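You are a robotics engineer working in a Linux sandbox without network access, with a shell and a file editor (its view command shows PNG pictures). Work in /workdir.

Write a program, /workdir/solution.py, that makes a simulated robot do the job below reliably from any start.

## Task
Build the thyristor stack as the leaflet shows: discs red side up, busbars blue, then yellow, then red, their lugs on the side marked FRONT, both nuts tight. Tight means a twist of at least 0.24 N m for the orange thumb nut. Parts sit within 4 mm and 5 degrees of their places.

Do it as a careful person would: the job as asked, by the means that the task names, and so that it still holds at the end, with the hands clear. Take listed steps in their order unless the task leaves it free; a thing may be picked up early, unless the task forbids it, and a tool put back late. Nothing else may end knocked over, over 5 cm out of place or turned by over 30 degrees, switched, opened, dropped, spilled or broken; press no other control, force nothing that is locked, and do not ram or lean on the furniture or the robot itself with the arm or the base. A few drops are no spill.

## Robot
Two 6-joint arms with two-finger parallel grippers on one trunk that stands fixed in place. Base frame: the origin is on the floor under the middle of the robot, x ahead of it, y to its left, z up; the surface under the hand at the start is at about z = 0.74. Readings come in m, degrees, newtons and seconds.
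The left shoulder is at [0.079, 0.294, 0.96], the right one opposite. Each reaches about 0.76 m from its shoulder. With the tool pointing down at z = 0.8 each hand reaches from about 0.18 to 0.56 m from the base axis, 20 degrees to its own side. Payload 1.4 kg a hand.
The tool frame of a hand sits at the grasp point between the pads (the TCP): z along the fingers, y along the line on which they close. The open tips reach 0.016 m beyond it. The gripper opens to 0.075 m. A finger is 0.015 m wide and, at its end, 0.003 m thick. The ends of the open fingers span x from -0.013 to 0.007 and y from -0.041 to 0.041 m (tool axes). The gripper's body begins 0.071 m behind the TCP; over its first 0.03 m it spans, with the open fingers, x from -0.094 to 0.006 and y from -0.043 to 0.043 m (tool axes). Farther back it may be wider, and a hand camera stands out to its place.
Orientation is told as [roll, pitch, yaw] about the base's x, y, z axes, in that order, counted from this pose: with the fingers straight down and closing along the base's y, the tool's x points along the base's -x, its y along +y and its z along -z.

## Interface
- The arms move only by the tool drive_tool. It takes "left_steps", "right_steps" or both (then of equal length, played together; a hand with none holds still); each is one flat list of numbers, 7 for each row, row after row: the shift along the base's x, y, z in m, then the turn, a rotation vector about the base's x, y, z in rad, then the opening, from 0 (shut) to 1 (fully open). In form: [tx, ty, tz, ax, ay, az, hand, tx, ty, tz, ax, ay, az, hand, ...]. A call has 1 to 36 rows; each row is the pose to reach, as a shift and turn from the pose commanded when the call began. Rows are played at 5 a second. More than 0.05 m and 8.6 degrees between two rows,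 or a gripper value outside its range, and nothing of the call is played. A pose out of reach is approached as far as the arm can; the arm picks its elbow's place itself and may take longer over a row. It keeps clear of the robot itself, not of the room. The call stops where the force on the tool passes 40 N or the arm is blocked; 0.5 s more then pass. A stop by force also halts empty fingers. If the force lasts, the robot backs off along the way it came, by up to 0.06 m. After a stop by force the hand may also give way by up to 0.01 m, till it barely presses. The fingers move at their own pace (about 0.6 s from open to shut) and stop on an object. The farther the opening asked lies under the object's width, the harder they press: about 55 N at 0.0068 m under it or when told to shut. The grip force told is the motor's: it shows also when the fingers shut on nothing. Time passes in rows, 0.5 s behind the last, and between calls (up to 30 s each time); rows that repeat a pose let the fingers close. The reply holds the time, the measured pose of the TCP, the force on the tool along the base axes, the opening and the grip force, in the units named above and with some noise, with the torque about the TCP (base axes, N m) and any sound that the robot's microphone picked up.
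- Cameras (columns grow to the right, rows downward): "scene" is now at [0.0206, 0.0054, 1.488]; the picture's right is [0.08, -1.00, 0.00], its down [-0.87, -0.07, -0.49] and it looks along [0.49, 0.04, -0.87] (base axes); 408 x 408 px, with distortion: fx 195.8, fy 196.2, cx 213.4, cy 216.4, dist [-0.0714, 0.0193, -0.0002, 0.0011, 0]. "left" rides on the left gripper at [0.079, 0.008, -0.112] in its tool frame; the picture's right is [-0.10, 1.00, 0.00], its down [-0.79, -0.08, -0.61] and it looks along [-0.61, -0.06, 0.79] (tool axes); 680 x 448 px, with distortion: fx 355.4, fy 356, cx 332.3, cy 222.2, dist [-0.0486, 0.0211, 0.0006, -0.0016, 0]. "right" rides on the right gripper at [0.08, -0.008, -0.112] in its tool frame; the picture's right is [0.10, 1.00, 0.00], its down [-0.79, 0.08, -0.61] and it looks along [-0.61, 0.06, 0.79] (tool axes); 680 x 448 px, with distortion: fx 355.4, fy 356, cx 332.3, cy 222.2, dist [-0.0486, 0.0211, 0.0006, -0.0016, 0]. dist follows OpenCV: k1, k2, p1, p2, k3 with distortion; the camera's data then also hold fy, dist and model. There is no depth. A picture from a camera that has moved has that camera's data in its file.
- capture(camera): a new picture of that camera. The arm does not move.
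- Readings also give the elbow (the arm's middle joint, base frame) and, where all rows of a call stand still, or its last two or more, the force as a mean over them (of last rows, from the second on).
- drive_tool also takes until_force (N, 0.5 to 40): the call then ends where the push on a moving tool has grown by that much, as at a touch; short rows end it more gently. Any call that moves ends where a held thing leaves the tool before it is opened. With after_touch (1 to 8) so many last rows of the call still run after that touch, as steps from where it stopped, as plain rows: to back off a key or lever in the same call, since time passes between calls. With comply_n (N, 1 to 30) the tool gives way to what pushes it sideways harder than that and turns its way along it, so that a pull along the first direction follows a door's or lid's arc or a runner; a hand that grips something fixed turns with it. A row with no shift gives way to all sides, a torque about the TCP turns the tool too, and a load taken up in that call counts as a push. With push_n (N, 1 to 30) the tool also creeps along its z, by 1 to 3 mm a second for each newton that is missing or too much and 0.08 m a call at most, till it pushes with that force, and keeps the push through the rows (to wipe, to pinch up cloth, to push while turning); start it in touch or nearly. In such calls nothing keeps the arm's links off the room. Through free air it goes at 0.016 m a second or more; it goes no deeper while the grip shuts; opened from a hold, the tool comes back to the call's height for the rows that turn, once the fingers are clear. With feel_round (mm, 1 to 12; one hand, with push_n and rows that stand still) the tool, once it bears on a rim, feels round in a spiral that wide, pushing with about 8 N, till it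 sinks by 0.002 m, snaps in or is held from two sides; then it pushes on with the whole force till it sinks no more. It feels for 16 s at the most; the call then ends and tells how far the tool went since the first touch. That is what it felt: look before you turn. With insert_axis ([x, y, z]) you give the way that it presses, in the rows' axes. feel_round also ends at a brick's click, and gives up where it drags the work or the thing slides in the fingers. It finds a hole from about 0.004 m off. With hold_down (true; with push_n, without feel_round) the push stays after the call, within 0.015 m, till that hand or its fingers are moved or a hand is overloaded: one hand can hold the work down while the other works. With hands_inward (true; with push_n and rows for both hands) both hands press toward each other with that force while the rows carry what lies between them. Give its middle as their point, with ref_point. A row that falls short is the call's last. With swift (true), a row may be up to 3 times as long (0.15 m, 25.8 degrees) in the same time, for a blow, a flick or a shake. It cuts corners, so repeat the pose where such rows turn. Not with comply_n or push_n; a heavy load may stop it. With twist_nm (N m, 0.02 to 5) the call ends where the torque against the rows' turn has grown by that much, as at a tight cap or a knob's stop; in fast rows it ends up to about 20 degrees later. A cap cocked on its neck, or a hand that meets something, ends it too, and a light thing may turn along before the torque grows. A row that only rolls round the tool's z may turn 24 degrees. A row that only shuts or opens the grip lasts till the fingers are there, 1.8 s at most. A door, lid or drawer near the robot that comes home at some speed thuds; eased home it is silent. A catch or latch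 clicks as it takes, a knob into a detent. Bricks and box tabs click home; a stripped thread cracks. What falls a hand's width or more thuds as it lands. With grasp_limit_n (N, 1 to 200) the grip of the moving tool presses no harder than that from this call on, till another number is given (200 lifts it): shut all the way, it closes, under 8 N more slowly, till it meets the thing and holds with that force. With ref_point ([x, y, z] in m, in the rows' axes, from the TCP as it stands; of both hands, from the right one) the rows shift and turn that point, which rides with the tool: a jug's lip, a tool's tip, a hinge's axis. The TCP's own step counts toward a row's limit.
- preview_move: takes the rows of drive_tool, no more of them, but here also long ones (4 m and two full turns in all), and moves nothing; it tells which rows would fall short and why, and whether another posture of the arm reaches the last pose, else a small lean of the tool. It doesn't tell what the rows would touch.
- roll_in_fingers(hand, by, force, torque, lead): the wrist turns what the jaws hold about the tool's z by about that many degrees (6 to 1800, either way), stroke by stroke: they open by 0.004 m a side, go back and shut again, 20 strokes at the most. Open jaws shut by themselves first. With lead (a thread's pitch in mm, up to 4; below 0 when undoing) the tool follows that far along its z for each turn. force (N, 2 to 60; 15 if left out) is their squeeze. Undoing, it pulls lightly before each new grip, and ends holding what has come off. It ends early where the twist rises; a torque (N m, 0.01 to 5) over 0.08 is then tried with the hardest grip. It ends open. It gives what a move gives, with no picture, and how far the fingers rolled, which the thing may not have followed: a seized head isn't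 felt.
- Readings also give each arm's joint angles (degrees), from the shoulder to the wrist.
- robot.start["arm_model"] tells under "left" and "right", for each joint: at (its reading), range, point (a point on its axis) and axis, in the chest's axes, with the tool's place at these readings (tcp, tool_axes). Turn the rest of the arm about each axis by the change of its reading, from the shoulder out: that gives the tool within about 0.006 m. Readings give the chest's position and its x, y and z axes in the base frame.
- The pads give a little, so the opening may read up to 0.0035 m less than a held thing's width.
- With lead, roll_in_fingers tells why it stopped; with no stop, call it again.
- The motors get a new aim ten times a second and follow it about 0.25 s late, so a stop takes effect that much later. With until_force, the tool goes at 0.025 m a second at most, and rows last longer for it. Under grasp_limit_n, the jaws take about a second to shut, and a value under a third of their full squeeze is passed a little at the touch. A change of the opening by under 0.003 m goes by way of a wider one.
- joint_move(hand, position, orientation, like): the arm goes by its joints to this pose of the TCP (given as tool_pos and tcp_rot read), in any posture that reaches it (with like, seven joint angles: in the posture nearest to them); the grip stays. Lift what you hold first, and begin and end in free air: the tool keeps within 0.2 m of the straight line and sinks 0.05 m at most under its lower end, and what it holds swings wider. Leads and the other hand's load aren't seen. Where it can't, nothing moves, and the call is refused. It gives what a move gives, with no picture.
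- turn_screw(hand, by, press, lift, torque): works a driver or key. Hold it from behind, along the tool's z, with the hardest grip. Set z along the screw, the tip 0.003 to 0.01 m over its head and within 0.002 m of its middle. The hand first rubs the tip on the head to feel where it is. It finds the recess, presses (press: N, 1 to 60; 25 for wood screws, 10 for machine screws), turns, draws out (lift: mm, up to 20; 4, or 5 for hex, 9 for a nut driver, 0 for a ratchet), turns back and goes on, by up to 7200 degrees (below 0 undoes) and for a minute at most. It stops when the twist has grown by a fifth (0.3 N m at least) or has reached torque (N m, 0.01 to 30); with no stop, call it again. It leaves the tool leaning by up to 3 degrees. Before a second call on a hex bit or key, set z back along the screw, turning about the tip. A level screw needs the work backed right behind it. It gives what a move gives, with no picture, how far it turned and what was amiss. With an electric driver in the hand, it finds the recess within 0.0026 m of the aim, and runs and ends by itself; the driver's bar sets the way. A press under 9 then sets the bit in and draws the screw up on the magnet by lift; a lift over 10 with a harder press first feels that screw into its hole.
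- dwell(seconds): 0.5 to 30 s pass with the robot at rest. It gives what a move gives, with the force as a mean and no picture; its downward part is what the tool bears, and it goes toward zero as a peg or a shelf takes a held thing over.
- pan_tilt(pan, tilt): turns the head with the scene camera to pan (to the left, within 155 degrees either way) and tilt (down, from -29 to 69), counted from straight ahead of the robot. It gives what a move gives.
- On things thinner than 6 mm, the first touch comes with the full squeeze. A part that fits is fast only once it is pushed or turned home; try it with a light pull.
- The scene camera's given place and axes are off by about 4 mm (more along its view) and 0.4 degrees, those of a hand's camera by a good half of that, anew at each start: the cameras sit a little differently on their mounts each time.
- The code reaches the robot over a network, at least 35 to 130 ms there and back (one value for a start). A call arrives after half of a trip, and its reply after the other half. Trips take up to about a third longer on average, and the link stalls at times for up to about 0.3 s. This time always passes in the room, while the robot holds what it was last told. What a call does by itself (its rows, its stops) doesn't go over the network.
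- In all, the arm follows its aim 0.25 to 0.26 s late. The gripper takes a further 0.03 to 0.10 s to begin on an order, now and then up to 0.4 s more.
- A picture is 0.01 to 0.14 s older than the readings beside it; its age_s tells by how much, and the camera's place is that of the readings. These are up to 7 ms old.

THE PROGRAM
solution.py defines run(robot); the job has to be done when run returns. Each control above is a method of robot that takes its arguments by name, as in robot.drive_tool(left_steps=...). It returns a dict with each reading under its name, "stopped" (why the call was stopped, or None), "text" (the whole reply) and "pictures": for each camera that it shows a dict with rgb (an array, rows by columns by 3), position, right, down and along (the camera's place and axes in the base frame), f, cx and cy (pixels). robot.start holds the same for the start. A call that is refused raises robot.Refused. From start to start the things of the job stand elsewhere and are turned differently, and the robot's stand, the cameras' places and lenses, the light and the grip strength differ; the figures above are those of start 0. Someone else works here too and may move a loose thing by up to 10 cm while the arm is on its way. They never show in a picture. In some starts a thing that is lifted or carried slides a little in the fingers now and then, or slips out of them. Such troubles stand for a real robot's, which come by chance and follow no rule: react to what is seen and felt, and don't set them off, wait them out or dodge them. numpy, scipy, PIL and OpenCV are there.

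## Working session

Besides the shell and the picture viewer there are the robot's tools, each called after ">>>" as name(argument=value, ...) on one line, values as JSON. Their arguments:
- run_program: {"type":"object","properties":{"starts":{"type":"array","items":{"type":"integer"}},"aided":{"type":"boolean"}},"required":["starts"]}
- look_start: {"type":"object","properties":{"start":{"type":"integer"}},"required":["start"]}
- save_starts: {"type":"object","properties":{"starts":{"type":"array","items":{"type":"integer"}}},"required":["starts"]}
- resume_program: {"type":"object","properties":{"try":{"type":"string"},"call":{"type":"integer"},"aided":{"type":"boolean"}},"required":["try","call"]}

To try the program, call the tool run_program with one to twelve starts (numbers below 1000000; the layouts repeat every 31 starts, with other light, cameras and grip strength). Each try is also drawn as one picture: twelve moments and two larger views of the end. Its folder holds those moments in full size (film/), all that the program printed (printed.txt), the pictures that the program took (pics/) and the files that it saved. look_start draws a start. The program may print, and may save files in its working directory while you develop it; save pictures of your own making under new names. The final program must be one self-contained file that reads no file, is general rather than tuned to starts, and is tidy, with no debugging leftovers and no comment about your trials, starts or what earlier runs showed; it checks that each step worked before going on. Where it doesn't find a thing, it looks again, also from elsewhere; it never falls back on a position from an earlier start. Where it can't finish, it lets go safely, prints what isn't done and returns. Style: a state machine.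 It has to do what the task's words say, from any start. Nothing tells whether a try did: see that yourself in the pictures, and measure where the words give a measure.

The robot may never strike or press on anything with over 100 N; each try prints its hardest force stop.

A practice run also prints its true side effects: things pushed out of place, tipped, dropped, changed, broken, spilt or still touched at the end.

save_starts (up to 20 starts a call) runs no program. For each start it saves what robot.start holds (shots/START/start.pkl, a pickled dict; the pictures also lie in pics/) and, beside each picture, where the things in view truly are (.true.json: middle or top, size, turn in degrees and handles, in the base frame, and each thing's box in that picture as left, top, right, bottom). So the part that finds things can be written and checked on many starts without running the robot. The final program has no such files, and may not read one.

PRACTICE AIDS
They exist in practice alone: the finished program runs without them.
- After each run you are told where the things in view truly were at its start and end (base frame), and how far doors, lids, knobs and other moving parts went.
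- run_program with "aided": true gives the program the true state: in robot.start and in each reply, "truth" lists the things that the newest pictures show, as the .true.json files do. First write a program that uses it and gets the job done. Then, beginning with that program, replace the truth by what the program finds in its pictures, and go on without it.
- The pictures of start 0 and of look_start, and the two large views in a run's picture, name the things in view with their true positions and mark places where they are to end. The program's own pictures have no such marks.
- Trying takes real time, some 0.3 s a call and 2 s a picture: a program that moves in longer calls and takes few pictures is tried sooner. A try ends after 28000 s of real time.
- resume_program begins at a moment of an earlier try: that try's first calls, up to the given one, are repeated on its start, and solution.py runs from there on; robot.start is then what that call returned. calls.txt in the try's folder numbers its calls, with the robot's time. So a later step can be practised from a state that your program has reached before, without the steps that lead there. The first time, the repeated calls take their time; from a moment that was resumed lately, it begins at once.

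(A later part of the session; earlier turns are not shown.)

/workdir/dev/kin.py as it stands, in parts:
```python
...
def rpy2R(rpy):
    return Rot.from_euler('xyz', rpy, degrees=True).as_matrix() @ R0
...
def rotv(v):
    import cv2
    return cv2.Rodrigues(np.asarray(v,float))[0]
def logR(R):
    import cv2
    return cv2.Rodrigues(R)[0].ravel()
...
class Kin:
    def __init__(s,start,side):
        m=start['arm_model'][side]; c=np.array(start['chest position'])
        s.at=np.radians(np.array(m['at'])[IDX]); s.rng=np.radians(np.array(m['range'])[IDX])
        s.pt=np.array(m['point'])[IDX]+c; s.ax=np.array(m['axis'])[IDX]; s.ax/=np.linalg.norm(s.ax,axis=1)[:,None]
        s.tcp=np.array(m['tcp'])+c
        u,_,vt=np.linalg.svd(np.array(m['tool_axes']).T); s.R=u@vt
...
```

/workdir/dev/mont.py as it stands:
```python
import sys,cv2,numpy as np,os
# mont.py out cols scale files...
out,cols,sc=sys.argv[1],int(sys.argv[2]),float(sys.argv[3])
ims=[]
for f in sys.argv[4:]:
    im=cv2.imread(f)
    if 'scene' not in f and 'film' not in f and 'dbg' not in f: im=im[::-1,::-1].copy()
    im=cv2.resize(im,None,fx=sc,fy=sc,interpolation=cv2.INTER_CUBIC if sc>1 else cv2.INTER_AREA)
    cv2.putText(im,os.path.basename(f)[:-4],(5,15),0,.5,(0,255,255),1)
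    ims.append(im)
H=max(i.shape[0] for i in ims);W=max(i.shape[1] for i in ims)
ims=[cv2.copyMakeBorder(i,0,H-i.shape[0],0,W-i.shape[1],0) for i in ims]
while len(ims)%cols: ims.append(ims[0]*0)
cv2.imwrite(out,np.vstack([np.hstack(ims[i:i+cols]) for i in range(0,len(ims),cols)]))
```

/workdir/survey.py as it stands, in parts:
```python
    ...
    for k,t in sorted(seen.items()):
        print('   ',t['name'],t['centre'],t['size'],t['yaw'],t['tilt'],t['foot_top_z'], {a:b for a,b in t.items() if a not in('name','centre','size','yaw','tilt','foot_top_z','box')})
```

>>> run_program(starts=[0,21,22], aided=true)

```text
start 0: the program ran to its end; ended at 111 s after 109 calls; force stops 0; side effects: none; picture: runs/008_start0/film.png
truly, at the start (base frame, m): brown insulator middle [0.5, 0.069, 0.749], turned -132.0 degrees; blue-tipped busbar middle [0.346, -0.058, 0.763], turned 152.0 degrees; cooling block middle [0.541, 0.25, 0.752], turned -158.0 degrees; disc thyristor middle [0.462, 0.17, 0.75], turned -149.0 degrees; yellow-tipped busbar middle [0.42, -0.149, 0.762], turned -125.0 degrees; cooling block middle [0.596, 0.146, 0.752], turned -142.0 degrees; disc thyristor middle [0.373, 0.094, 0.75], turned 146.0 degrees; red-tipped busbar middle [0.501, -0.207, 0.762], turned -125.0 degrees; cooling block middle [0.692, 0.11, 0.752], turned -137.0 degrees; brown insulator middle [0.427, 0.022, 0.749], turned 24.0 degrees; clamp bar middle [0.74, 0.024, 0.745], turned -149.0 degrees; orange thumb nut middle [0.677, -0.064, 0.75], turned 118.0 degrees; orange thumb nut middle [0.585, -0.144, 0.75], turned 67.0 degrees; busbar rest middle [0.434, -0.159, 0.745], turned -125.0 degrees; stack foot middle [0.544, -0.021, 0.834], turned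 -135.0 degrees
truly, at the end (base frame, m): brown insulator middle [0.5, 0.069, 0.749], turned -132.0 degrees; blue-tipped busbar middle [0.346, -0.058, 0.763], turned 152.0 degrees; cooling block middle [0.541, 0.25, 0.752], turned -158.0 degrees; disc thyristor middle [0.462, 0.17, 0.75], turned -149.0 degrees; yellow-tipped busbar middle [0.42, -0.149, 0.762], turned -125.0 degrees; disc thyristor middle [0.373, 0.094, 0.75], turned 146.0 degrees; red-tipped busbar middle [0.501, -0.207, 0.762], turned -125.0 degrees; cooling block middle [0.692, 0.11, 0.752], turned -137.0 degrees; brown insulator middle [0.427, 0.022, 0.749], turned 24.0 degrees; clamp bar middle [0.74, 0.024, 0.745], turned -149.0 degrees; orange thumb nut middle [0.677, -0.064, 0.75], turned 118.0 degrees; orange thumb nut middle [0.585, -0.144, 0.75], turned 67.0 degrees; busbar rest middle [0.434, -0.159, 0.745], turned -125.0 degrees; stack foot middle [0.544, -0.021, 0.834], turned -135.0 degrees; leaflet middle [0.747, -0.233, 0.873], turned -128.0 degrees
truly, parts that move: printer power switch slides from 0 (shut) to 10 (open) mm: 0 at the start, 0 to 0 on the way, 0 at the end

start 21: the program ran to its end; ended at 107 s after 109 calls; force stops 0; side effects: none; picture: runs/008_start21/film.png
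truly, at the start (base frame, m): brown insulator middle [0.511, 0.08, 0.749], turned -130.0 degrees; blue-tipped busbar middle [0.292, -0.013, 0.762], turned -140.0 degrees; cooling block middle [0.52, 0.207, 0.752], turned -128.0 degrees; disc thyristor middle [0.433, 0.125, 0.75], turned -133.0 degrees; yellow-tipped busbar middle [0.356, -0.089, 0.762], turned -140.0 degrees; cooling block middle [0.584, 0.148, 0.752], turned -142.0 degrees; disc thyristor middle [0.384, 0.053, 0.75], turned 109.0 degrees; red-tipped busbar middle [0.445, -0.145, 0.762], turned -138.0 degrees; cooling block middle [0.689, 0.127, 0.752], turned 32.0 degrees; brown insulator middle [0.441, -0.008, 0.749], turned 0.0 degrees; clamp bar middle [0.736, 0.028, 0.745], turned -121.0 degrees; orange thumb nut middle [0.657, -0.072, 0.75], turned -163.0 degrees; orange thumb nut middle [0.576, -0.142, 0.75], turned -148.0 degrees; busbar rest middle [0.367, -0.103, 0.745], turned -140.0 degrees; stack foot middle [0.544, -0.021, 0.834], turned -135.0 degrees
truly, at the end (base frame, m): brown insulator middle [0.511, 0.08, 0.749], turned -130.0 degrees; blue-tipped busbar middle [0.292, -0.013, 0.762], turned -140.0 degrees; cooling block middle [0.52, 0.207, 0.752], turned -128.0 degrees; disc thyristor middle [0.433, 0.125, 0.75], turned -133.0 degrees; yellow-tipped busbar middle [0.356, -0.089, 0.762], turned -140.0 degrees; disc thyristor middle [0.384, 0.053, 0.75], turned 109.0 degrees; red-tipped busbar middle [0.445, -0.145, 0.762], turned -138.0 degrees; cooling block middle [0.689, 0.127, 0.752], turned 32.0 degrees; brown insulator middle [0.441, -0.008, 0.749], turned 0.0 degrees; clamp bar middle [0.736, 0.028, 0.745], turned -121.0 degrees; orange thumb nut middle [0.657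, -0.072, 0.75], turned -163.0 degrees; orange thumb nut middle [0.576, -0.142, 0.75], turned -148.0 degrees; busbar rest middle [0.367, -0.103, 0.745], turned -140.0 degrees; stack foot middle [0.544, -0.021, 0.834], turned -135.0 degrees; leaflet middle [0.75, -0.194, 0.873], turned -138.0 degrees
truly, parts that move: printer power switch slides from 0 (shut) to 10 (open) mm: 0 at the start, 0 to 0 on the way, 0 at the end; print button slides from 0 (shut) to 2 (open) mm: -0 at the start, -0 to -0 on the way, -0 at the end

start 22: the program ran to its end; ended at 111 s after 109 calls; force stops 0; side effects: none; picture: runs/008_start22/film.png
truly, at the start (base frame, m): brown insulator middle [0.533, 0.13, 0.749], turned -138.0 degrees; blue-tipped busbar middle [0.385, 0.012, 0.758], turned 125.0 degrees; cooling block middle [0.571, 0.256, 0.752], turned -143.0 degrees; disc thyristor middle [0.477, 0.187, 0.75], turned -153.0 degrees; yellow-tipped busbar middle [0.444, -0.08, 0.762], turned -142.0 degrees; cooling block middle [0.629, 0.183, 0.752], turned -140.0 degrees; disc thyristor middle [0.416, 0.1, 0.75], turned -133.0 degrees; red-tipped busbar middle [0.506, -0.158, 0.762], turned -142.0 degrees; cooling block middle [0.698, 0.133, 0.752], turned -139.0 degrees; brown insulator middle [0.504, 0.055, 0.749], turned -36.0 degrees; clamp bar middle [0.761, 0.077, 0.745], turned -132.0 degrees; orange thumb nut middle [0.691, -0.01, 0.75], turned -154.0 degrees; orange thumb nut middle [0.647, -0.051, 0.75], turned -126.0 degrees; busbar rest middle [0.455, -0.093, 0.745], turned -142.0 degrees; stack foot middle [0.58, 0.014, 0.834], turned -135.0 degrees
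truly, at the end (base frame, m): blue-tipped busbar middle [0.385, 0.012, 0.758], turned 125.0 degrees; cooling block middle [0.571, 0.256, 0.752], turned -143.0 degrees; disc thyristor middle [0.477, 0.187, 0.75], turned -153.0 degrees; yellow-tipped busbar middle [0.444, -0.08, 0.762], turned -142.0 degrees; disc thyristor middle [0.416, 0.1, 0.75], turned -133.0 degrees; red-tipped busbar middle [0.506, -0.158, 0.762], turned -142.0 degrees; cooling block middle [0.698, 0.133, 0.752], turned -139.0 degrees; brown insulator middle [0.504, 0.055, 0.749], turned -36.0 degrees; clamp bar middle [0.761, 0.077, 0.745], turned -132.0 degrees; orange thumb nut middle [0.691, -0.01, 0.75], turned -154.0 degrees; orange thumb nut middle [0.647, -0.051, 0.75], turned -126.0 degrees; busbar rest middle [0.455, -0.093, 0.745], turned -142.0 degrees; stack foot middle [0.58, 0.014, 0.834], turned -135.0 degrees
truly, parts that move: printer power switch slides from 0 (shut) to 10 (open) mm: 0 at the start, 0 to 0 on the way, 0 at the end; print button slides from 0 (shut) to 2 (open) mm: -0 at the start, -0 to -0 on the way, -0 at the end
   IK miss row 1 0.0021301580637765037 [ 17.  64.  14.  88.  73. -56.]
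   IK miss row 2 0.011257360323705407 [ 17.  62.  14.  88.  73. -56.]
resync
resync
```

```bash
cd /workdir; P=runs/008_start0/pics; python3 dev/mont.py m.png 4 0.7 $(ls $P/*left.png | sed -n '2,9p') $(ls $P/*right.png | sed -n '2,5p');  python3 dev/mont.py m2.png 2 1.4 $(ls $P/*left.png | tail -4)
```

```text
(no output)
```

View /workdir/m.png

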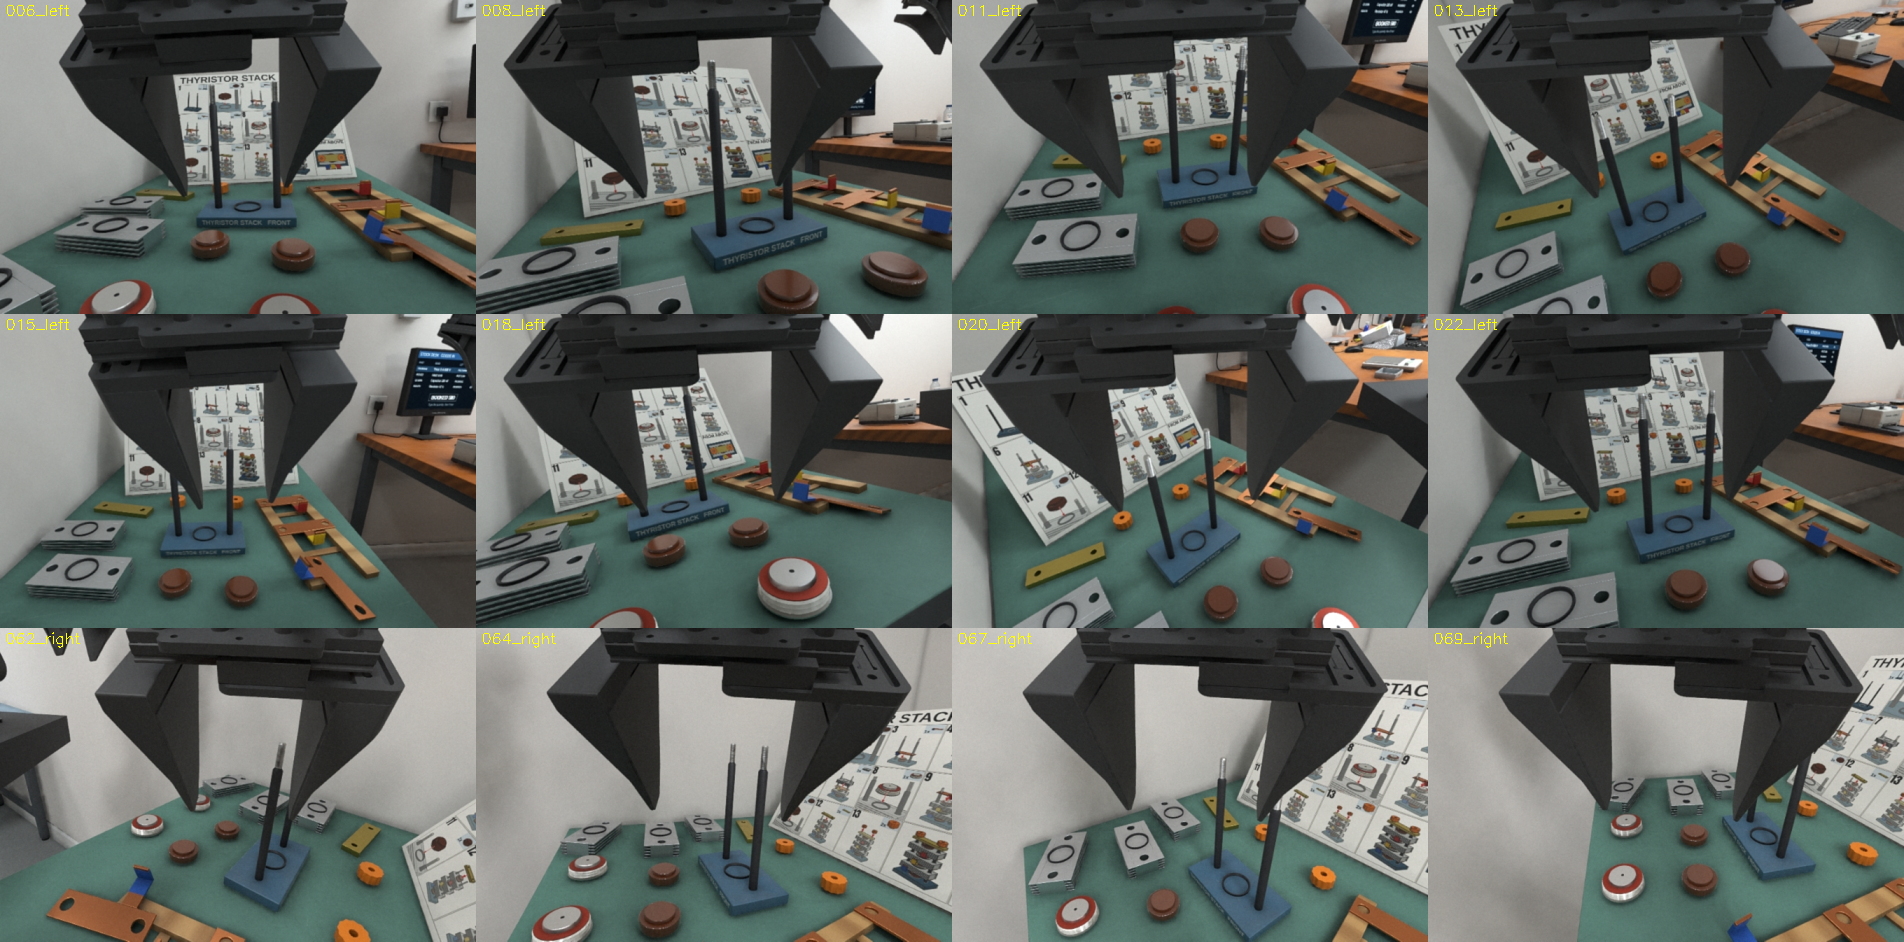

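View /workdir/m2.png

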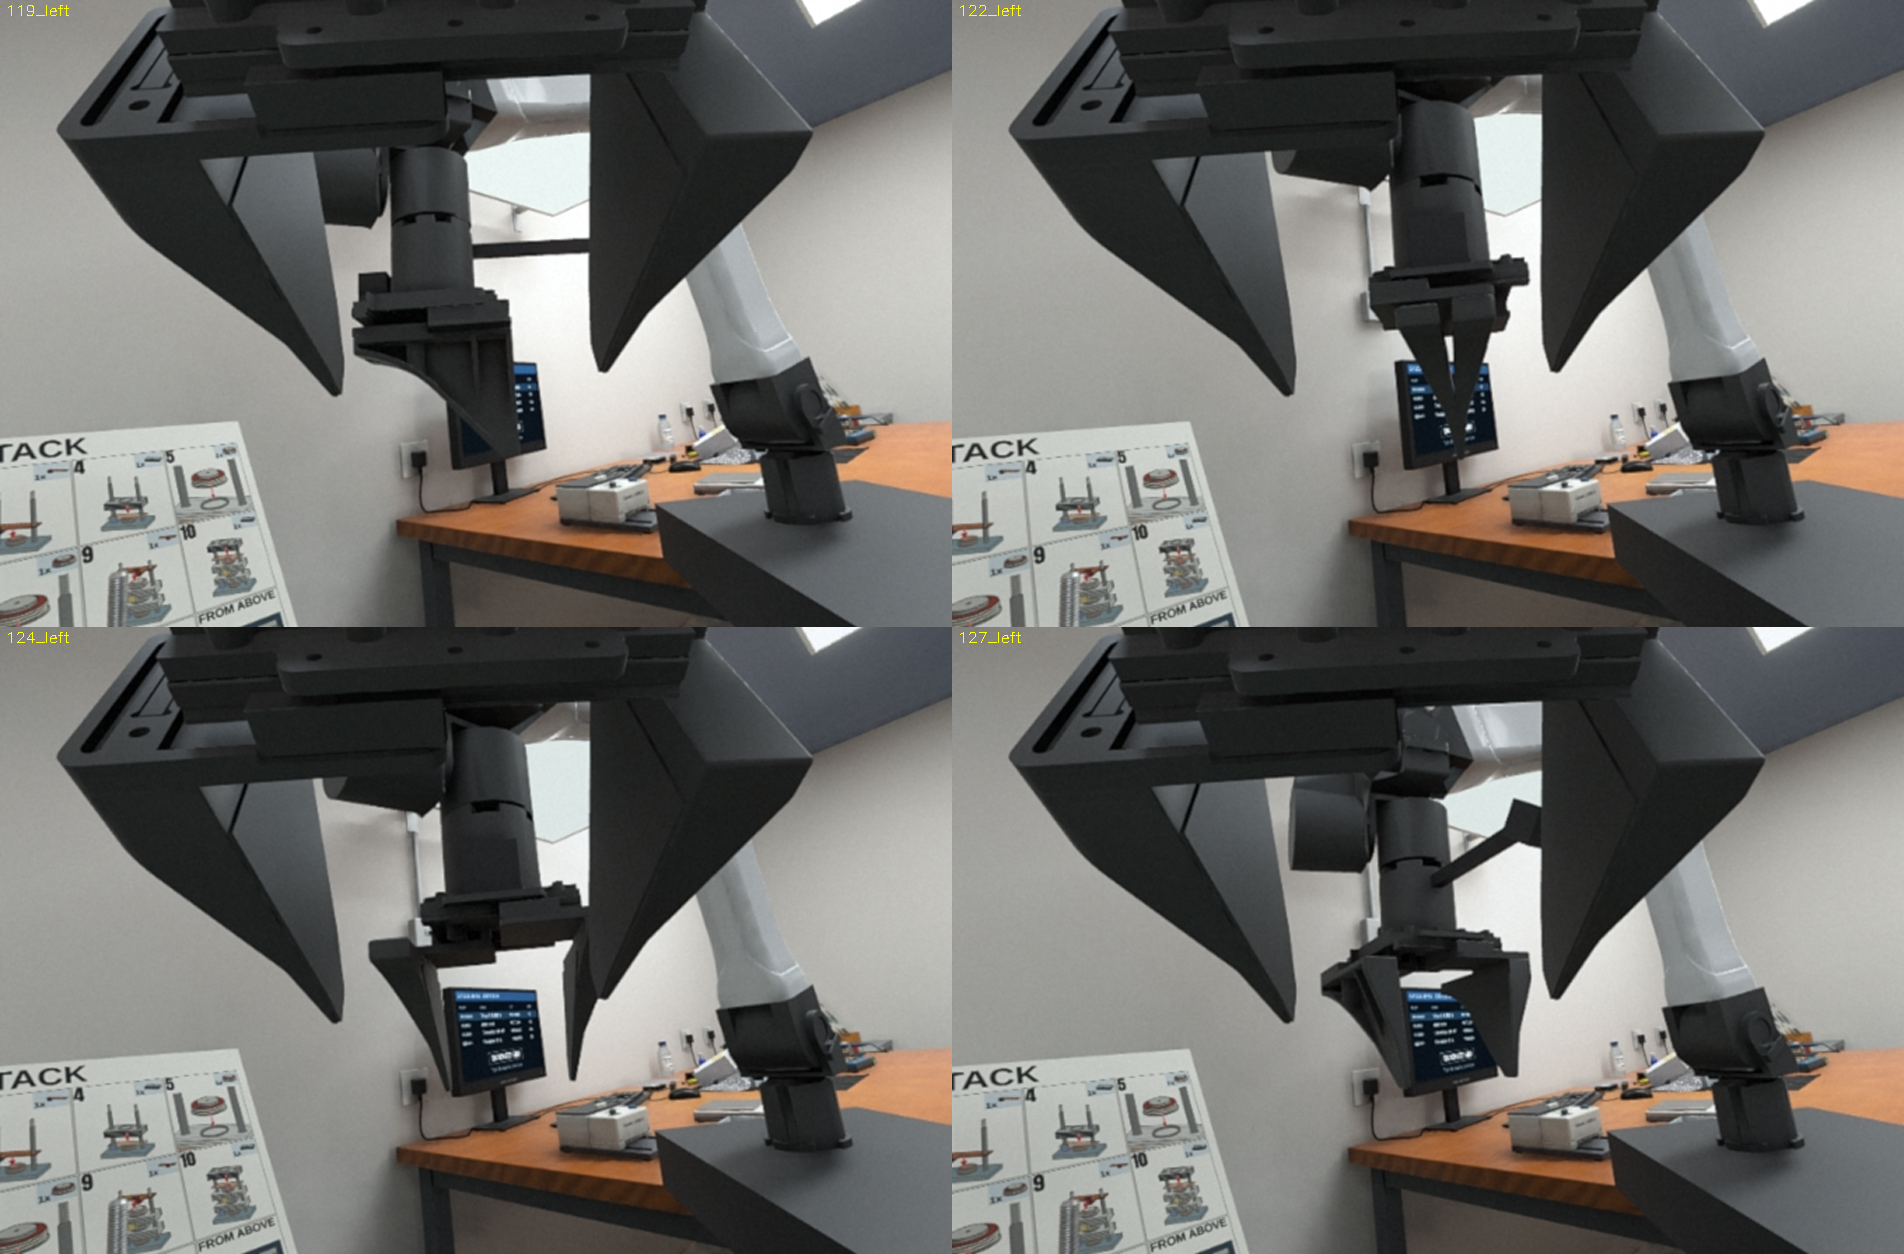

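```bash
cd /workdir; cat > dev/see0.py <<'E'
import numpy as np, cv2
from kin import *
Z=np.array([0,0,1.])
def T(R=np.eye(3),p=(0,0,0)):
    M=np.eye(4);M[:3,:3]=R;M[:3,3]=p;return M
def inv(M): return T(M[:3,:3].T,-M[:3,:3].T@M[:3,3])
def app(M,P): return P@M[:3,:3].T+M[:3,3]
def rz(d): return rotv([0,0,np.radians(d)])
class Pic:
    def __init__(s,p):
        s.rgb=p['rgb'];s.h,s.w=s.rgb.shape[:2]
        u,_,vt=np.linalg.svd(np.c_[p['right'],p['down'],p['along']]);s.T0=T(u@vt,p['position']);s.T=s.T0.copy()
        s.f=np.array([p['f'],p.get('fy',p['f'])]);s.c=np.array([p['cx'],p['cy']]);s.k=np.array(p['dist'])
        s.img=cv2.GaussianBlur(s.rgb.astype(np.float32),(0,0),0.7)
        gx=cv2.Scharr(s.img,-1,1,0)/32;gy=cv2.Scharr(s.img,-1,0,1)/32
        s.gx,s.gy=gx,gy
    def proj(s,C):
        z=np.maximum(C[...,2],1e-3);x=C[...,0]/z;y=C[...,1]/z;r=np.minimum(x*x+y*y,2.5)
        k1,k2,p1,p2,_=s.k;g=1+k1*r+k2*r*r
        return np.stack([x*g+2*p1*x*y+p2*(r+2*x*x),y*g+p1*(r+2*y*y)+2*p2*x*y],-1)*s.f+s.c
    def uv(s,P): return s.proj(app(inv(s.T),P))
    def ray(s,uv):
        K=np.array([[s.f[0],0,s.c[0]],[0,s.f[1],s.c[1]],[0,0,1]])
        n=cv2.undistortPoints(np.array(uv,float).reshape(-1,1,2),K,s.k).reshape(-1,2)
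        return np.c_[n,np.ones(len(n))]@s.T[:3,:3].T
    def hit(s,uv,z):
        d=s.ray(uv);return s.T[:3,3]+d*((z-s.T[2,3])/d[:,2])[:,None]
def samp(im,uv):
    return cv2.remap(im,uv[...,0].astype(np.float32),uv[...,1].astype(np.float32),cv2.INTER_LINEAR,borderMode=cv2.BORDER_REPLICATE)
class Shape:
    def __init__(s): s.E=[];s.cyl=[];s.sol=[]
    def line(s,a,b,n1,n2,n,sil=0,dark=(0,0,0)):
        a,b=np.array(a,float),np.array(b,float)
        for t in (np.arange(n)+.5)/n: s.E.append(np.r_[a+(b-a)*t,(b-a)/np.linalg.norm(b-a),n1,n2,dark,sil])
    def circle(s,c,r,up,out,n,sil=0,dark=0):
        for a in np.arange(n)*2*np.pi/n:
            e=np.array([np.cos(a),np.sin(a),0])
            s.E.append(np.r_[c+r*e,np.cross(Z,e),up*Z,out*e,dark*e,sil])
    def box(s,lo,hi,n=(12,7,2),sil=0,skip=()):
        s.solid(lo,hi);B=np.array([lo,hi],float);I=np.eye(3)
        for k in range(3):
            if not n[k]: continue
            i,j=(k+1)%3,(k+2)%3
            for a in(0,1):
                for b in(0,1):
                    if k<2 and 'bottom' in skip and (a if i==2 else b)==0: continue
                    p=np.zeros(3);p[i]=B[a,i];p[j]=B[b,j];q=p.copy();p[k]=B[0,k];q[k]=B[1,k]
                    s.line(p,q,I[i]*(2*a-1),I[j]*(2*b-1),n[k],sil)
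    def solid(s,lo,hi):
        s.sol.append(np.c_[np.r_[np.eye(3),-np.eye(3)],np.r_[hi,-np.array(lo)]])
    def drum(s,x,r,z0,z1,n=0,sil=0,dark=0,m=3):
        a=np.arange(12)*np.pi/6;N=np.c_[np.cos(a),np.sin(a),0*a]
        s.sol.append(np.r_[np.c_[N,N[:,0]*x+r*.97],[[0,0,1,z1],[0,0,-1,-z0]]])
        if n: s.circle([x,0,z1],r,1,1,n,sil,dark);s.circle([x,0,z0],r,-1,1,n,1,dark)
        for z in z0+(z1-z0)*(np.arange(m)+.5)/m: s.cyl.append([x,0,z,r,dark])
    def ring(s,z,D):
        for r,o in((D['ro'],1),(D['ri'],-1)):
            s.circle([0,0,z+D['rh']],r,1,o,20,1,-o);s.circle([0,0,z],r,-1,o,20,1,-o)
    def done(s):
        s.E=np.array(s.E);s.cyl=np.array(s.cyl).reshape(-1,5);return s
    def edges(s,eye):
        E=s.E;v=eye-E[:,:3];v/=np.linalg.norm(v,axis=1)[:,None];a=(v*E[:,6:9]).sum(1);b=(v*E[:,9:12]).sum(1)
        ok=np.where(E[:,15]>0,(a>0)^(b>0),(a>0)|(b>0))
        ok&=~((E[:,15]==0)&(np.abs(E[:,12:15]).sum(1)>0)&(a<.08))
        P,Tn,Dk=[E[:,:3]],[E[:,3:6]],[E[:,12:15]];oks=[ok]
        if len(s.cyl):
            C=s.cyl[:,:3];r=s.cyl[:,3:4];d=(eye-C)*[1,1,0];l=np.linalg.norm(d,axis=1)[:,None];d/=l;c=np.minimum(r/l,.99)
            for sg in(1,-1):
                e=d*c+sg*np.cross(Z,d)*np.sqrt(1-c*c)
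                P.append(C+r*e);Tn.append(np.tile(Z,(len(C),1)));Dk.append(e*s.cyl[:,4:5]);oks.append(np.ones(len(C),bool))
        return np.vstack(P),np.vstack(Tn),np.vstack(Dk),np.concatenate(oks)
D0=dict(fh=.012,ro=.019,ri=.0165,rh=.0025,rs=.041,r1=.0052,z1=.163,r2=.004,z3=.188,bh=.022,bl=.055,bw=.028,bhole=.0065,
 ir=.021,ib=.015,iz0=.004,iz1=.014,iz2=.018,dr=.0245,db=.015,dz0=.004,dz1=.016,dz2=.02,
 sl=.054,sw=.015,st=.002,shole=.0065,lw=.009,ly=.05,lx=.022,lh=.024,cl=.058,cw=.015,ch=.01,chole=.005,nr=.0155,nz0=.005,nz1=.02,nhole=.004,fl=.065,fw=.0375)
def shapes(D):
    S={}
    s=Shape();s.box((-D['fl'],-D['fw'],0),(D['fl'],D['fw'],D['fh']));s.ring(D['fh'],D)
    for x in(-D['rs'],D['rs']):
        s.drum(x,D['r1'],D['fh'],D['z1'],dark=-1,m=16);s.circle([x,0,D['fh']],D['r1'],-1,1,10,1,-1)
        s.drum(x,D['r2'],D['z1']+.003,D['z3'],m=4);s.circle([x,0,D['z3']],D['r2'],1,1,10,1)
    S['stack foot']=s.done()
    s=Shape();s.box((-D['bl'],-D['bw'],0),(D['bl'],D['bw'],D['bh']),n=(12,7,0),skip=['bottom']);s.ring(D['bh'],D)
    for x in(-D['rs'],D['rs']):s.circle([x,0,D['bh']],D['bhole'],1,-1,12,0,-1)
    S['cooling block']=s.done()
    s=Shape();s.drum(0,D['ir'],D['iz0'],D['iz1'],24);s.drum(0,D['ib'],D['iz1'],D['iz2'],20,m=0);S['brown insulator']=s.done()
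    s=Shape();s.drum(0,D['dr'],D['dz0'],D['dz1'],24);s.drum(0,D['db'],D['dz1'],D['dz2'],20,m=0);S['disc thyristor']=s.done()
    for nm,k in(('blue',-1),('yellow',0),('red',1)):
        s=Shape();s.box((-D['sl'],-D['sw'],0),(D['sl'],D['sw'],D['st']),n=(12,4,0),sil=1);x=k*D['lx']
        s.box((x-D['lw'],-D['ly'],0),(x+D['lw'],-D['sw'],D['st']),n=(0,4,0),sil=1)
        s.box((x-D['lw'],-D['ly'],0),(x+D['lw'],-D['ly']+D['st'],D['lh']),n=(4,0,4),sil=1)
        for x in(-D['rs'],D['rs']):s.circle([x,0,D['st']],D['shole'],1,-1,12,1);s.circle([x,0,0],D['shole'],-1,-1,12,1)
        S[nm+'-tipped busbar']=s.done()
    s=Shape();s.box((-D['cl'],-D['cw'],0),(D['cl'],D['cw'],D['ch']),n=(12,4,1))
    for x in(-D['rs'],D['rs']):s.circle([x,0,D['ch']],D['chole'],1,-1,10,0,-1)
    S['clamp bar']=s.done()
    s=Shape();s.drum(0,D['nr'],D['nz0'],D['nz1'],24,sil=1);s.circle([0,0,D['nz1']],D['nhole'],1,-1,8,0,-1);S['orange thumb nut']=s.done()
    return S
def hidden(eye,P,solids):
    out=np.zeros(len(P),bool);d=P-eye;l=np.linalg.norm(d,axis=1)
    for H in solids:
        a=d@H[:,:3].T;b=H[:,3]-H[:,:3]@eye-3e-4
        with np.errstate(divide='ignore',invalid='ignore'): t=b/a
        out|=np.where(a<0,t,0).max(1)<np.minimum(np.where(a>0,t,9).min(1),1-.001/l)
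    return out
def move_solid(H,M):
    n=H[:,:3]@M[:3,:3].T;return np.c_[n,H[:,3]+n@M[:3,3]]
from scipy.spatial import ConvexHull
def hull(P,grow=0):
    e=np.unique(np.round(ConvexHull(P).equations,6),axis=0);return np.c_[e[:,:3],grow-e[:,3]]
def gripper(op,grow=.003):
    out=[]
    for sg in(1,-1):
        h=op/2
        out.append(hull([(x,sg*(h+y),z) for x,y,z in[(.003,0,.016),(-.004,0,.016),(.003,.003,.016),(-.004,.003,.016),(.006,0,-.07),(.006,.025,-.07),(.006,.02,-.045),(-.065,0,-.062),(-.065,.025,-.062)]],grow))
        out.append(hull([(x,sg*(h+y),z) for x in(.006,-.094) for y in(-.002,.025) for z in(-.058,-.072)],grow))
    out.append(hull([(x,y,z) for x in(.006,-.094) for y in(-.045,.045) for z in(-.062,-.1)],grow))
    return out
def truth_pose(t):
    n=t['name'];R=rz(t['yaw']);c=np.array(t['centre'])
    off=np.array([0,-.0175 if 'busbar' in n else 0,t['size'][2]/2])
    p=c-R@off;p[2]=t['foot_top_z'][0]
    return T(R,p)
def search(pic,uv,n,pol,L,sig):
    o=np.arange(-L,L+.01,.5);q=uv[:,None]+o[None,:,None]*n[:,None]
    gx,gy=samp(pic.gx,q),samp(pic.gy,q)
    gn=gx*n[:,0,None,None]+gy*n[:,1,None,None];gt=gy*n[:,0,None,None]-gx*n[:,1,None,None]
    m=np.linalg.norm(gn,axis=2);mt=np.linalg.norm(gt,axis=2)
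    pk=np.zeros_like(m,bool);pk[:,1:-1]=(m[:,1:-1]>=m[:,:-2])&(m[:,1:-1]>m[:,2:])
    ok=pk&(mt<.6*m)&(m>1.8)&(pol[:,None]*gn.sum(2)<=0)
    sc=ok*np.minimum(m,12)**.5*np.exp(-.5*(o/sig)**2)
    k=sc.argmax(1);i=np.arange(len(k));found=sc[i,k]>0;k=np.clip(k,1,len(o)-2)
    a,b,c=m[i,k-1],m[i,k],m[i,k+1]
    return o[k]+.25*(a-c)/np.minimum(a-2*b+c,-1e-6),found,b
def features(pic,bodies,extra=()):
    "bodies: list of (shape,pose)"
    eye=pic.T[:3,3];sol=list(extra)+[move_solid(H,M) for s,M in bodies for H in s.sol];out=[]
    for bi,(s,M) in enumerate(bodies):
        P,Tn,Dk,ok=s.edges(app(inv(M),eye));idx=np.nonzero(ok)[0]
        out.append(np.c_[app(M,P[idx]),Tn[idx]@M[:3,:3].T,Dk[idx]@M[:3,:3].T,np.full(len(idx),bi),idx])
    F=np.vstack(out);uv=pic.uv(F[:,:3]);z=app(inv(pic.T),F[:,:3])[:,2]
    ok=(uv>3).all(1)&(uv<[pic.w-4,pic.h-4]).all(1)&(z>.03);F=F[ok];F=F[~hidden(eye,F[:,:3],sol)]
    uv=pic.uv(F[:,:3]);t=pic.uv(F[:,:3]+1e-4*F[:,3:6])-uv;n=np.c_[-t[:,1],t[:,0]];n/=np.linalg.norm(n,axis=1)[:,None]+1e-12
    pol=np.sign(((pic.uv(F[:,:3]+1e-4*F[:,6:9])-uv)*n).sum(1))
    return F,uv,n,pol
def draw(pic,bodies,extra=(),sc=2):
    im=cv2.resize(pic.rgb[:,:,::-1],None,fx=sc,fy=sc,interpolation=cv2.INTER_CUBIC)
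    F,uv,n,pol=features(pic,bodies,extra)
    for u,m in zip(uv,n):
        a=(u+.5)*sc-.5;t=np.array([m[1],-m[0]])*2
        cv2.line(im,tuple(np.int32((a-t)*16)),tuple(np.int32((a+t)*16)),(255,0,255),1,cv2.LINE_AA,4)
    return im[::-1,::-1].copy()
def cam_jac(pic,P,n):
    "d(normal offset)/d(camera twist in the camera frame)"
    C=app(inv(pic.T),P);g=np.stack([((pic.proj(C+1e-5*e)-pic.proj(C))*n).sum(1)/1e-5 for e in np.eye(3)],1)
    return -np.c_[g,np.cross(C,g)]
def twist(x): return T(rotv(x[3:]),x[:3])
def coarse(pic,bodies,extra,span=50):
    best=(-1,None);T0=pic.T.copy()
    g=[cv2.GaussianBlur(a,(0,0),1.5) for a in(pic.gx,pic.gy)]
    resp=[]
    for a in np.arange(8)*np.pi/8:
        gn=np.linalg.norm(g[0]*np.cos(a)+g[1]*np.sin(a),axis=2);gt=np.linalg.norm(g[1]*np.cos(a)-g[0]*np.sin(a),axis=2)
        r=np.clip((gn-gt*1.5)/3,0,1);r=cv2.dilate(r,np.ones((3,3)));resp.append(cv2.copyMakeBorder(r-cv2.blur(r,(25,25)),span,span,span,span,0,value=0))
    for roll in np.arange(-6,6.1,1.5):
        pic.T=T0@T(rz(roll));F,uv,n,pol=features(pic,bodies,extra)
        k=np.round(np.arctan2(n[:,1],n[:,0])/np.pi*8).astype(int)%8;acc=0
        for (u,v),j in zip(np.round(uv).astype(int),k):acc=acc+resp[j][v:v+2*span+1,u:u+2*span+1]
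        acc=acc/len(k);i,j=np.unravel_index(acc.argmax(),acc.shape)
        if acc.max()>best[0]:best=(acc.max(),pic.T@T(rotv([(i-span)/pic.f[1],-(j-span)/pic.f[0],0])))
    pic.T=best[1];return best[0]
def fit_cam(pic,bodies,extra,Ls=(12,8,6,4,3,3,2,2)):
    for L in Ls:
        ex=[move_solid(H,pic.T) for H in extra]
        F,uv,n,pol=features(pic,bodies,ex);d,ok,m=search(pic,uv,n,pol,L,L*.7);J=cam_jac(pic,F[:,:3],n);x=np.zeros(6)
        for it in range(5):
            r=d-J@x;w=ok/(1+(r/(L*(.5 if it<2 else .25)))**2)**2
            x=np.linalg.solve((J.T*w)@J+np.diag([1e3]*3+[10]*3),(J.T*w)@d)
        pic.T=pic.T@twist(x)
    return (ok&(abs(r)<1)).mean(),len(r)
E
cat > dev/t2.py <<'E'
import sys,pickle;sys.path.insert(0,'dev')
from see0 import *
S=shapes(D0)
out={}
for run in ['008_start0','008_start21','008_start22','007_start7']:
    L=pickle.load(open(f'runs/{run}/log.pkl','rb'))
    th={}
    for d in L:
        for t in d['truth']: th[t['name'],round(t['centre'][0],2),round(t['centre'][1],2)]=t
    ft=[k for k in th if k[0]=='stack foot']
    for k in ft[:-1]: del th[k]
    th=[t for t in th.values() if t['name'] in S and t['tilt']==0]
    B=[(S[t['name']],truth_pose(t)) for t in th]
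    ims=[];res=[]
    for i,d in enumerate(L[1:45]):
        s=d['side'];pic=Pic(d['pic']);Tt=T(rpy2R(d[s+'_tcp_rot']),d[s+'_tool_pos'])
        X=inv(Tt)@pic.T
        G=[move_solid(H,inv(X)) for H in gripper(d[s+'_opening'])]
        c=coarse(pic,B,[])
        q=fit_cam(pic,B,G)
        E=inv(Tt)@pic.T@inv(X)
        print(run,i,s,'%.2f %.2f %d'%(c,*q),np.round(E[:3,3]*1e3,1),np.round(np.degrees(logR(E[:3,:3])),1))
        res.append(dict(i=i+1,T=pic.T,q=q))
        if i in(1,3,26,30): ims.append(draw(pic,B,[move_solid(H,pic.T) for H in G],sc=1.5))
    out[run]=(th,res)
    cv2.imwrite(f'dbg_{run}.png',np.vstack([np.hstack(ims[:2]),np.hstack(ims[2:])]))
pickle.dump(out,open('dev/cams.pkl','wb'))
E
time python3 dev/t2.py > t2.txt; grep start0 t2.txt
```

```text
008_start0 0 left 0.21 0.60 798 [-2.3 -8.6 -3.9] [ 1.3 -1.8  0.8]
008_start0 1 left 0.24 0.61 675 [-3.  -8.9 -2.2] [-0.1 -2.2  1.2]
008_start0 2 left 0.30 0.67 703 [-1.9 -5.3  0.5] [ 0.4 -2.3  0.4]
008_start0 3 left 0.31 0.67 658 [-2.3 -5.9  2.3] [ 0.3 -2.3  0.2]
008_start0 4 left 0.33 0.71 751 [-2.2 -6.9 -0.2] [ 0.9 -2.1  0.6]
008_start0 5 left 0.18 0.62 703 [-4.6 -7.3 -1.8] [ 0.1 -2.1  0.9]
008_start0 6 left 0.32 0.67 667 [-3.8 -5.4 -0.2] [-0.9 -2.3  0.4]
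008_start0 7 left 0.27 0.64 723 [-2.8 -7.2  0.7] [ 0.1 -2.3  0.9]
008_start0 8 left 0.32 0.74 668 [-1.7 -6.2  2.9] [ 0.7 -2.4  0.1]
008_start0 9 left 0.20 0.63 570 [-0.3 -7.4 -0.5] [ 1.7 -1.6  0.4]
008_start0 10 left 0.25 0.62 738 [-3.1 -8.3 -1.3] [ 0.1 -2.2  1.2]
008_start0 11 left 0.31 0.68 806 [-3.8 -7.3 -0.5] [ 0.1 -2.4  0.9]
008_start0 12 left 0.31 0.67 691 [-1.3 -4.8  1.3] [-0.3 -2.5  0.4]
008_start0 13 left 0.27 0.68 861 [-0.2 -7.  -3.3] [ 1.8 -1.   0.2]
008_start0 14 left 0.28 0.66 737 [-3.5 -5.6  0.7] [-0.4 -2.4  0.8]
008_start0 15 left 0.29 0.64 763 [-4.  -7.3 -1.6] [ 0.2 -2.1  1.2]
008_start0 16 left 0.33 0.71 705 [-2.4 -7.   1.4] [-0.8 -2.4  0.3]
008_start0 17 left 0.24 0.68 761 [-4.3 -7.1 -0.6] [ 0.3 -2.2  1.1]
008_start0 18 left 0.39 0.75 765 [-1.6 -6.3  1. ] [ 0.4 -2.4  0.3]
008_start0 19 left 0.29 0.68 722 [-2.5 -7.4  0.3] [ 0.9 -2.   0.9]
008_start0 20 left 0.24 0.64 729 [-2.8 -7.7 -2. ] [ 0.6 -2.2  1.1]
008_start0 21 left 0.36 0.73 748 [-3.  -7.2  1.3] [ 0.2 -2.5  0.6]
008_start0 22 right 0.35 0.74 729 [-1.4  2.3 -3.9] [ 0.9 -1.9 -0.9]
008_start0 23 right 0.32 0.73 926 [ 1.1  5.  -6. ] [-1.6 -1.7  0.6]
008_start0 24 right 0.36 0.74 764 [ 5.2  4.7 -4.8] [-2.2 -1.2  0.4]
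008_start0 25 right 0.31 0.73 779 [ 1.7  6.  -4.6] [-1.6 -1.6  0.4]
008_start0 26 right 0.24 0.68 860 [ 0.6  5.3 -6.7] [-1.8 -1.6  0.8]
008_start0 27 right 0.36 0.74 928 [ 3.8  5.  -4. ] [-1.9 -1.7  0.2]
008_start0 28 right 0.33 0.72 822 [ 0.2  3.8 -6.6] [-1.  -2.3 -0. ]
008_start0 29 right 0.36 0.75 870 [ 2.8  4.1 -4.1] [-1.9 -1.6  0.6]
008_start0 30 right 0.36 0.77 791 [ 4.7  3.9 -3.9] [-2.2 -1.3  0.3]
008_start0 31 right 0.34 0.68 761 [-0.8  3.4 -3.1] [ 0.4 -2.  -1.1]
008_start0 32 right 0.30 0.70 706 [ 0.2  1.2 -2.8] [ 0.8 -2.1 -0.5]
008_start0 33 right 0.29 0.69 854 [ 0.6  1.2 -5.4] [ 0.7 -2.1 -1.2]
008_start0 34 right 0.33 0.73 756 [ 1.1  2.6 -2.6] [ 0.2 -2.3 -0.9]
008_start0 35 right 0.33 0.76 814 [ 2.5  3.8 -2.7] [-1.2 -2.   0.3]
008_start0 36 right 0.29 0.75 603 [-0.2  3.9 -3.3] [ 0.  -2.4 -0.2]
008_start0 37 right 0.30 0.72 967 [ 3.7  4.5 -5.5] [-2.  -1.1  0.9]
008_start0 38 right 0.33 0.77 725 [ 0.9  5.7 -3.8] [-0.5 -2.5 -0. ]
008_start0 39 right 0.30 0.72 760 [ 2.2  2.9 -6.1] [-1.9 -1.3  0.7]
008_start0 40 right 0.30 0.76 868 [ 5.7  3.6 -2.4] [-2.4 -0.9  0.4]
008_start0 41 right 0.35 0.76 842 [ 4.   4.  -4.5] [-2.1 -1.4  0.3]
008_start0 42 right 0.28 0.69 804 [-0.3  2.9 -6.8] [-1.1 -2.3  0.1]
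008_start0 43 right 0.37 0.77 943 [ 3.7  4.9 -5.3] [-2.1 -1.4  0.6]
real	0m52.946s
user	0m50.412s
sys	0m2.598s
```

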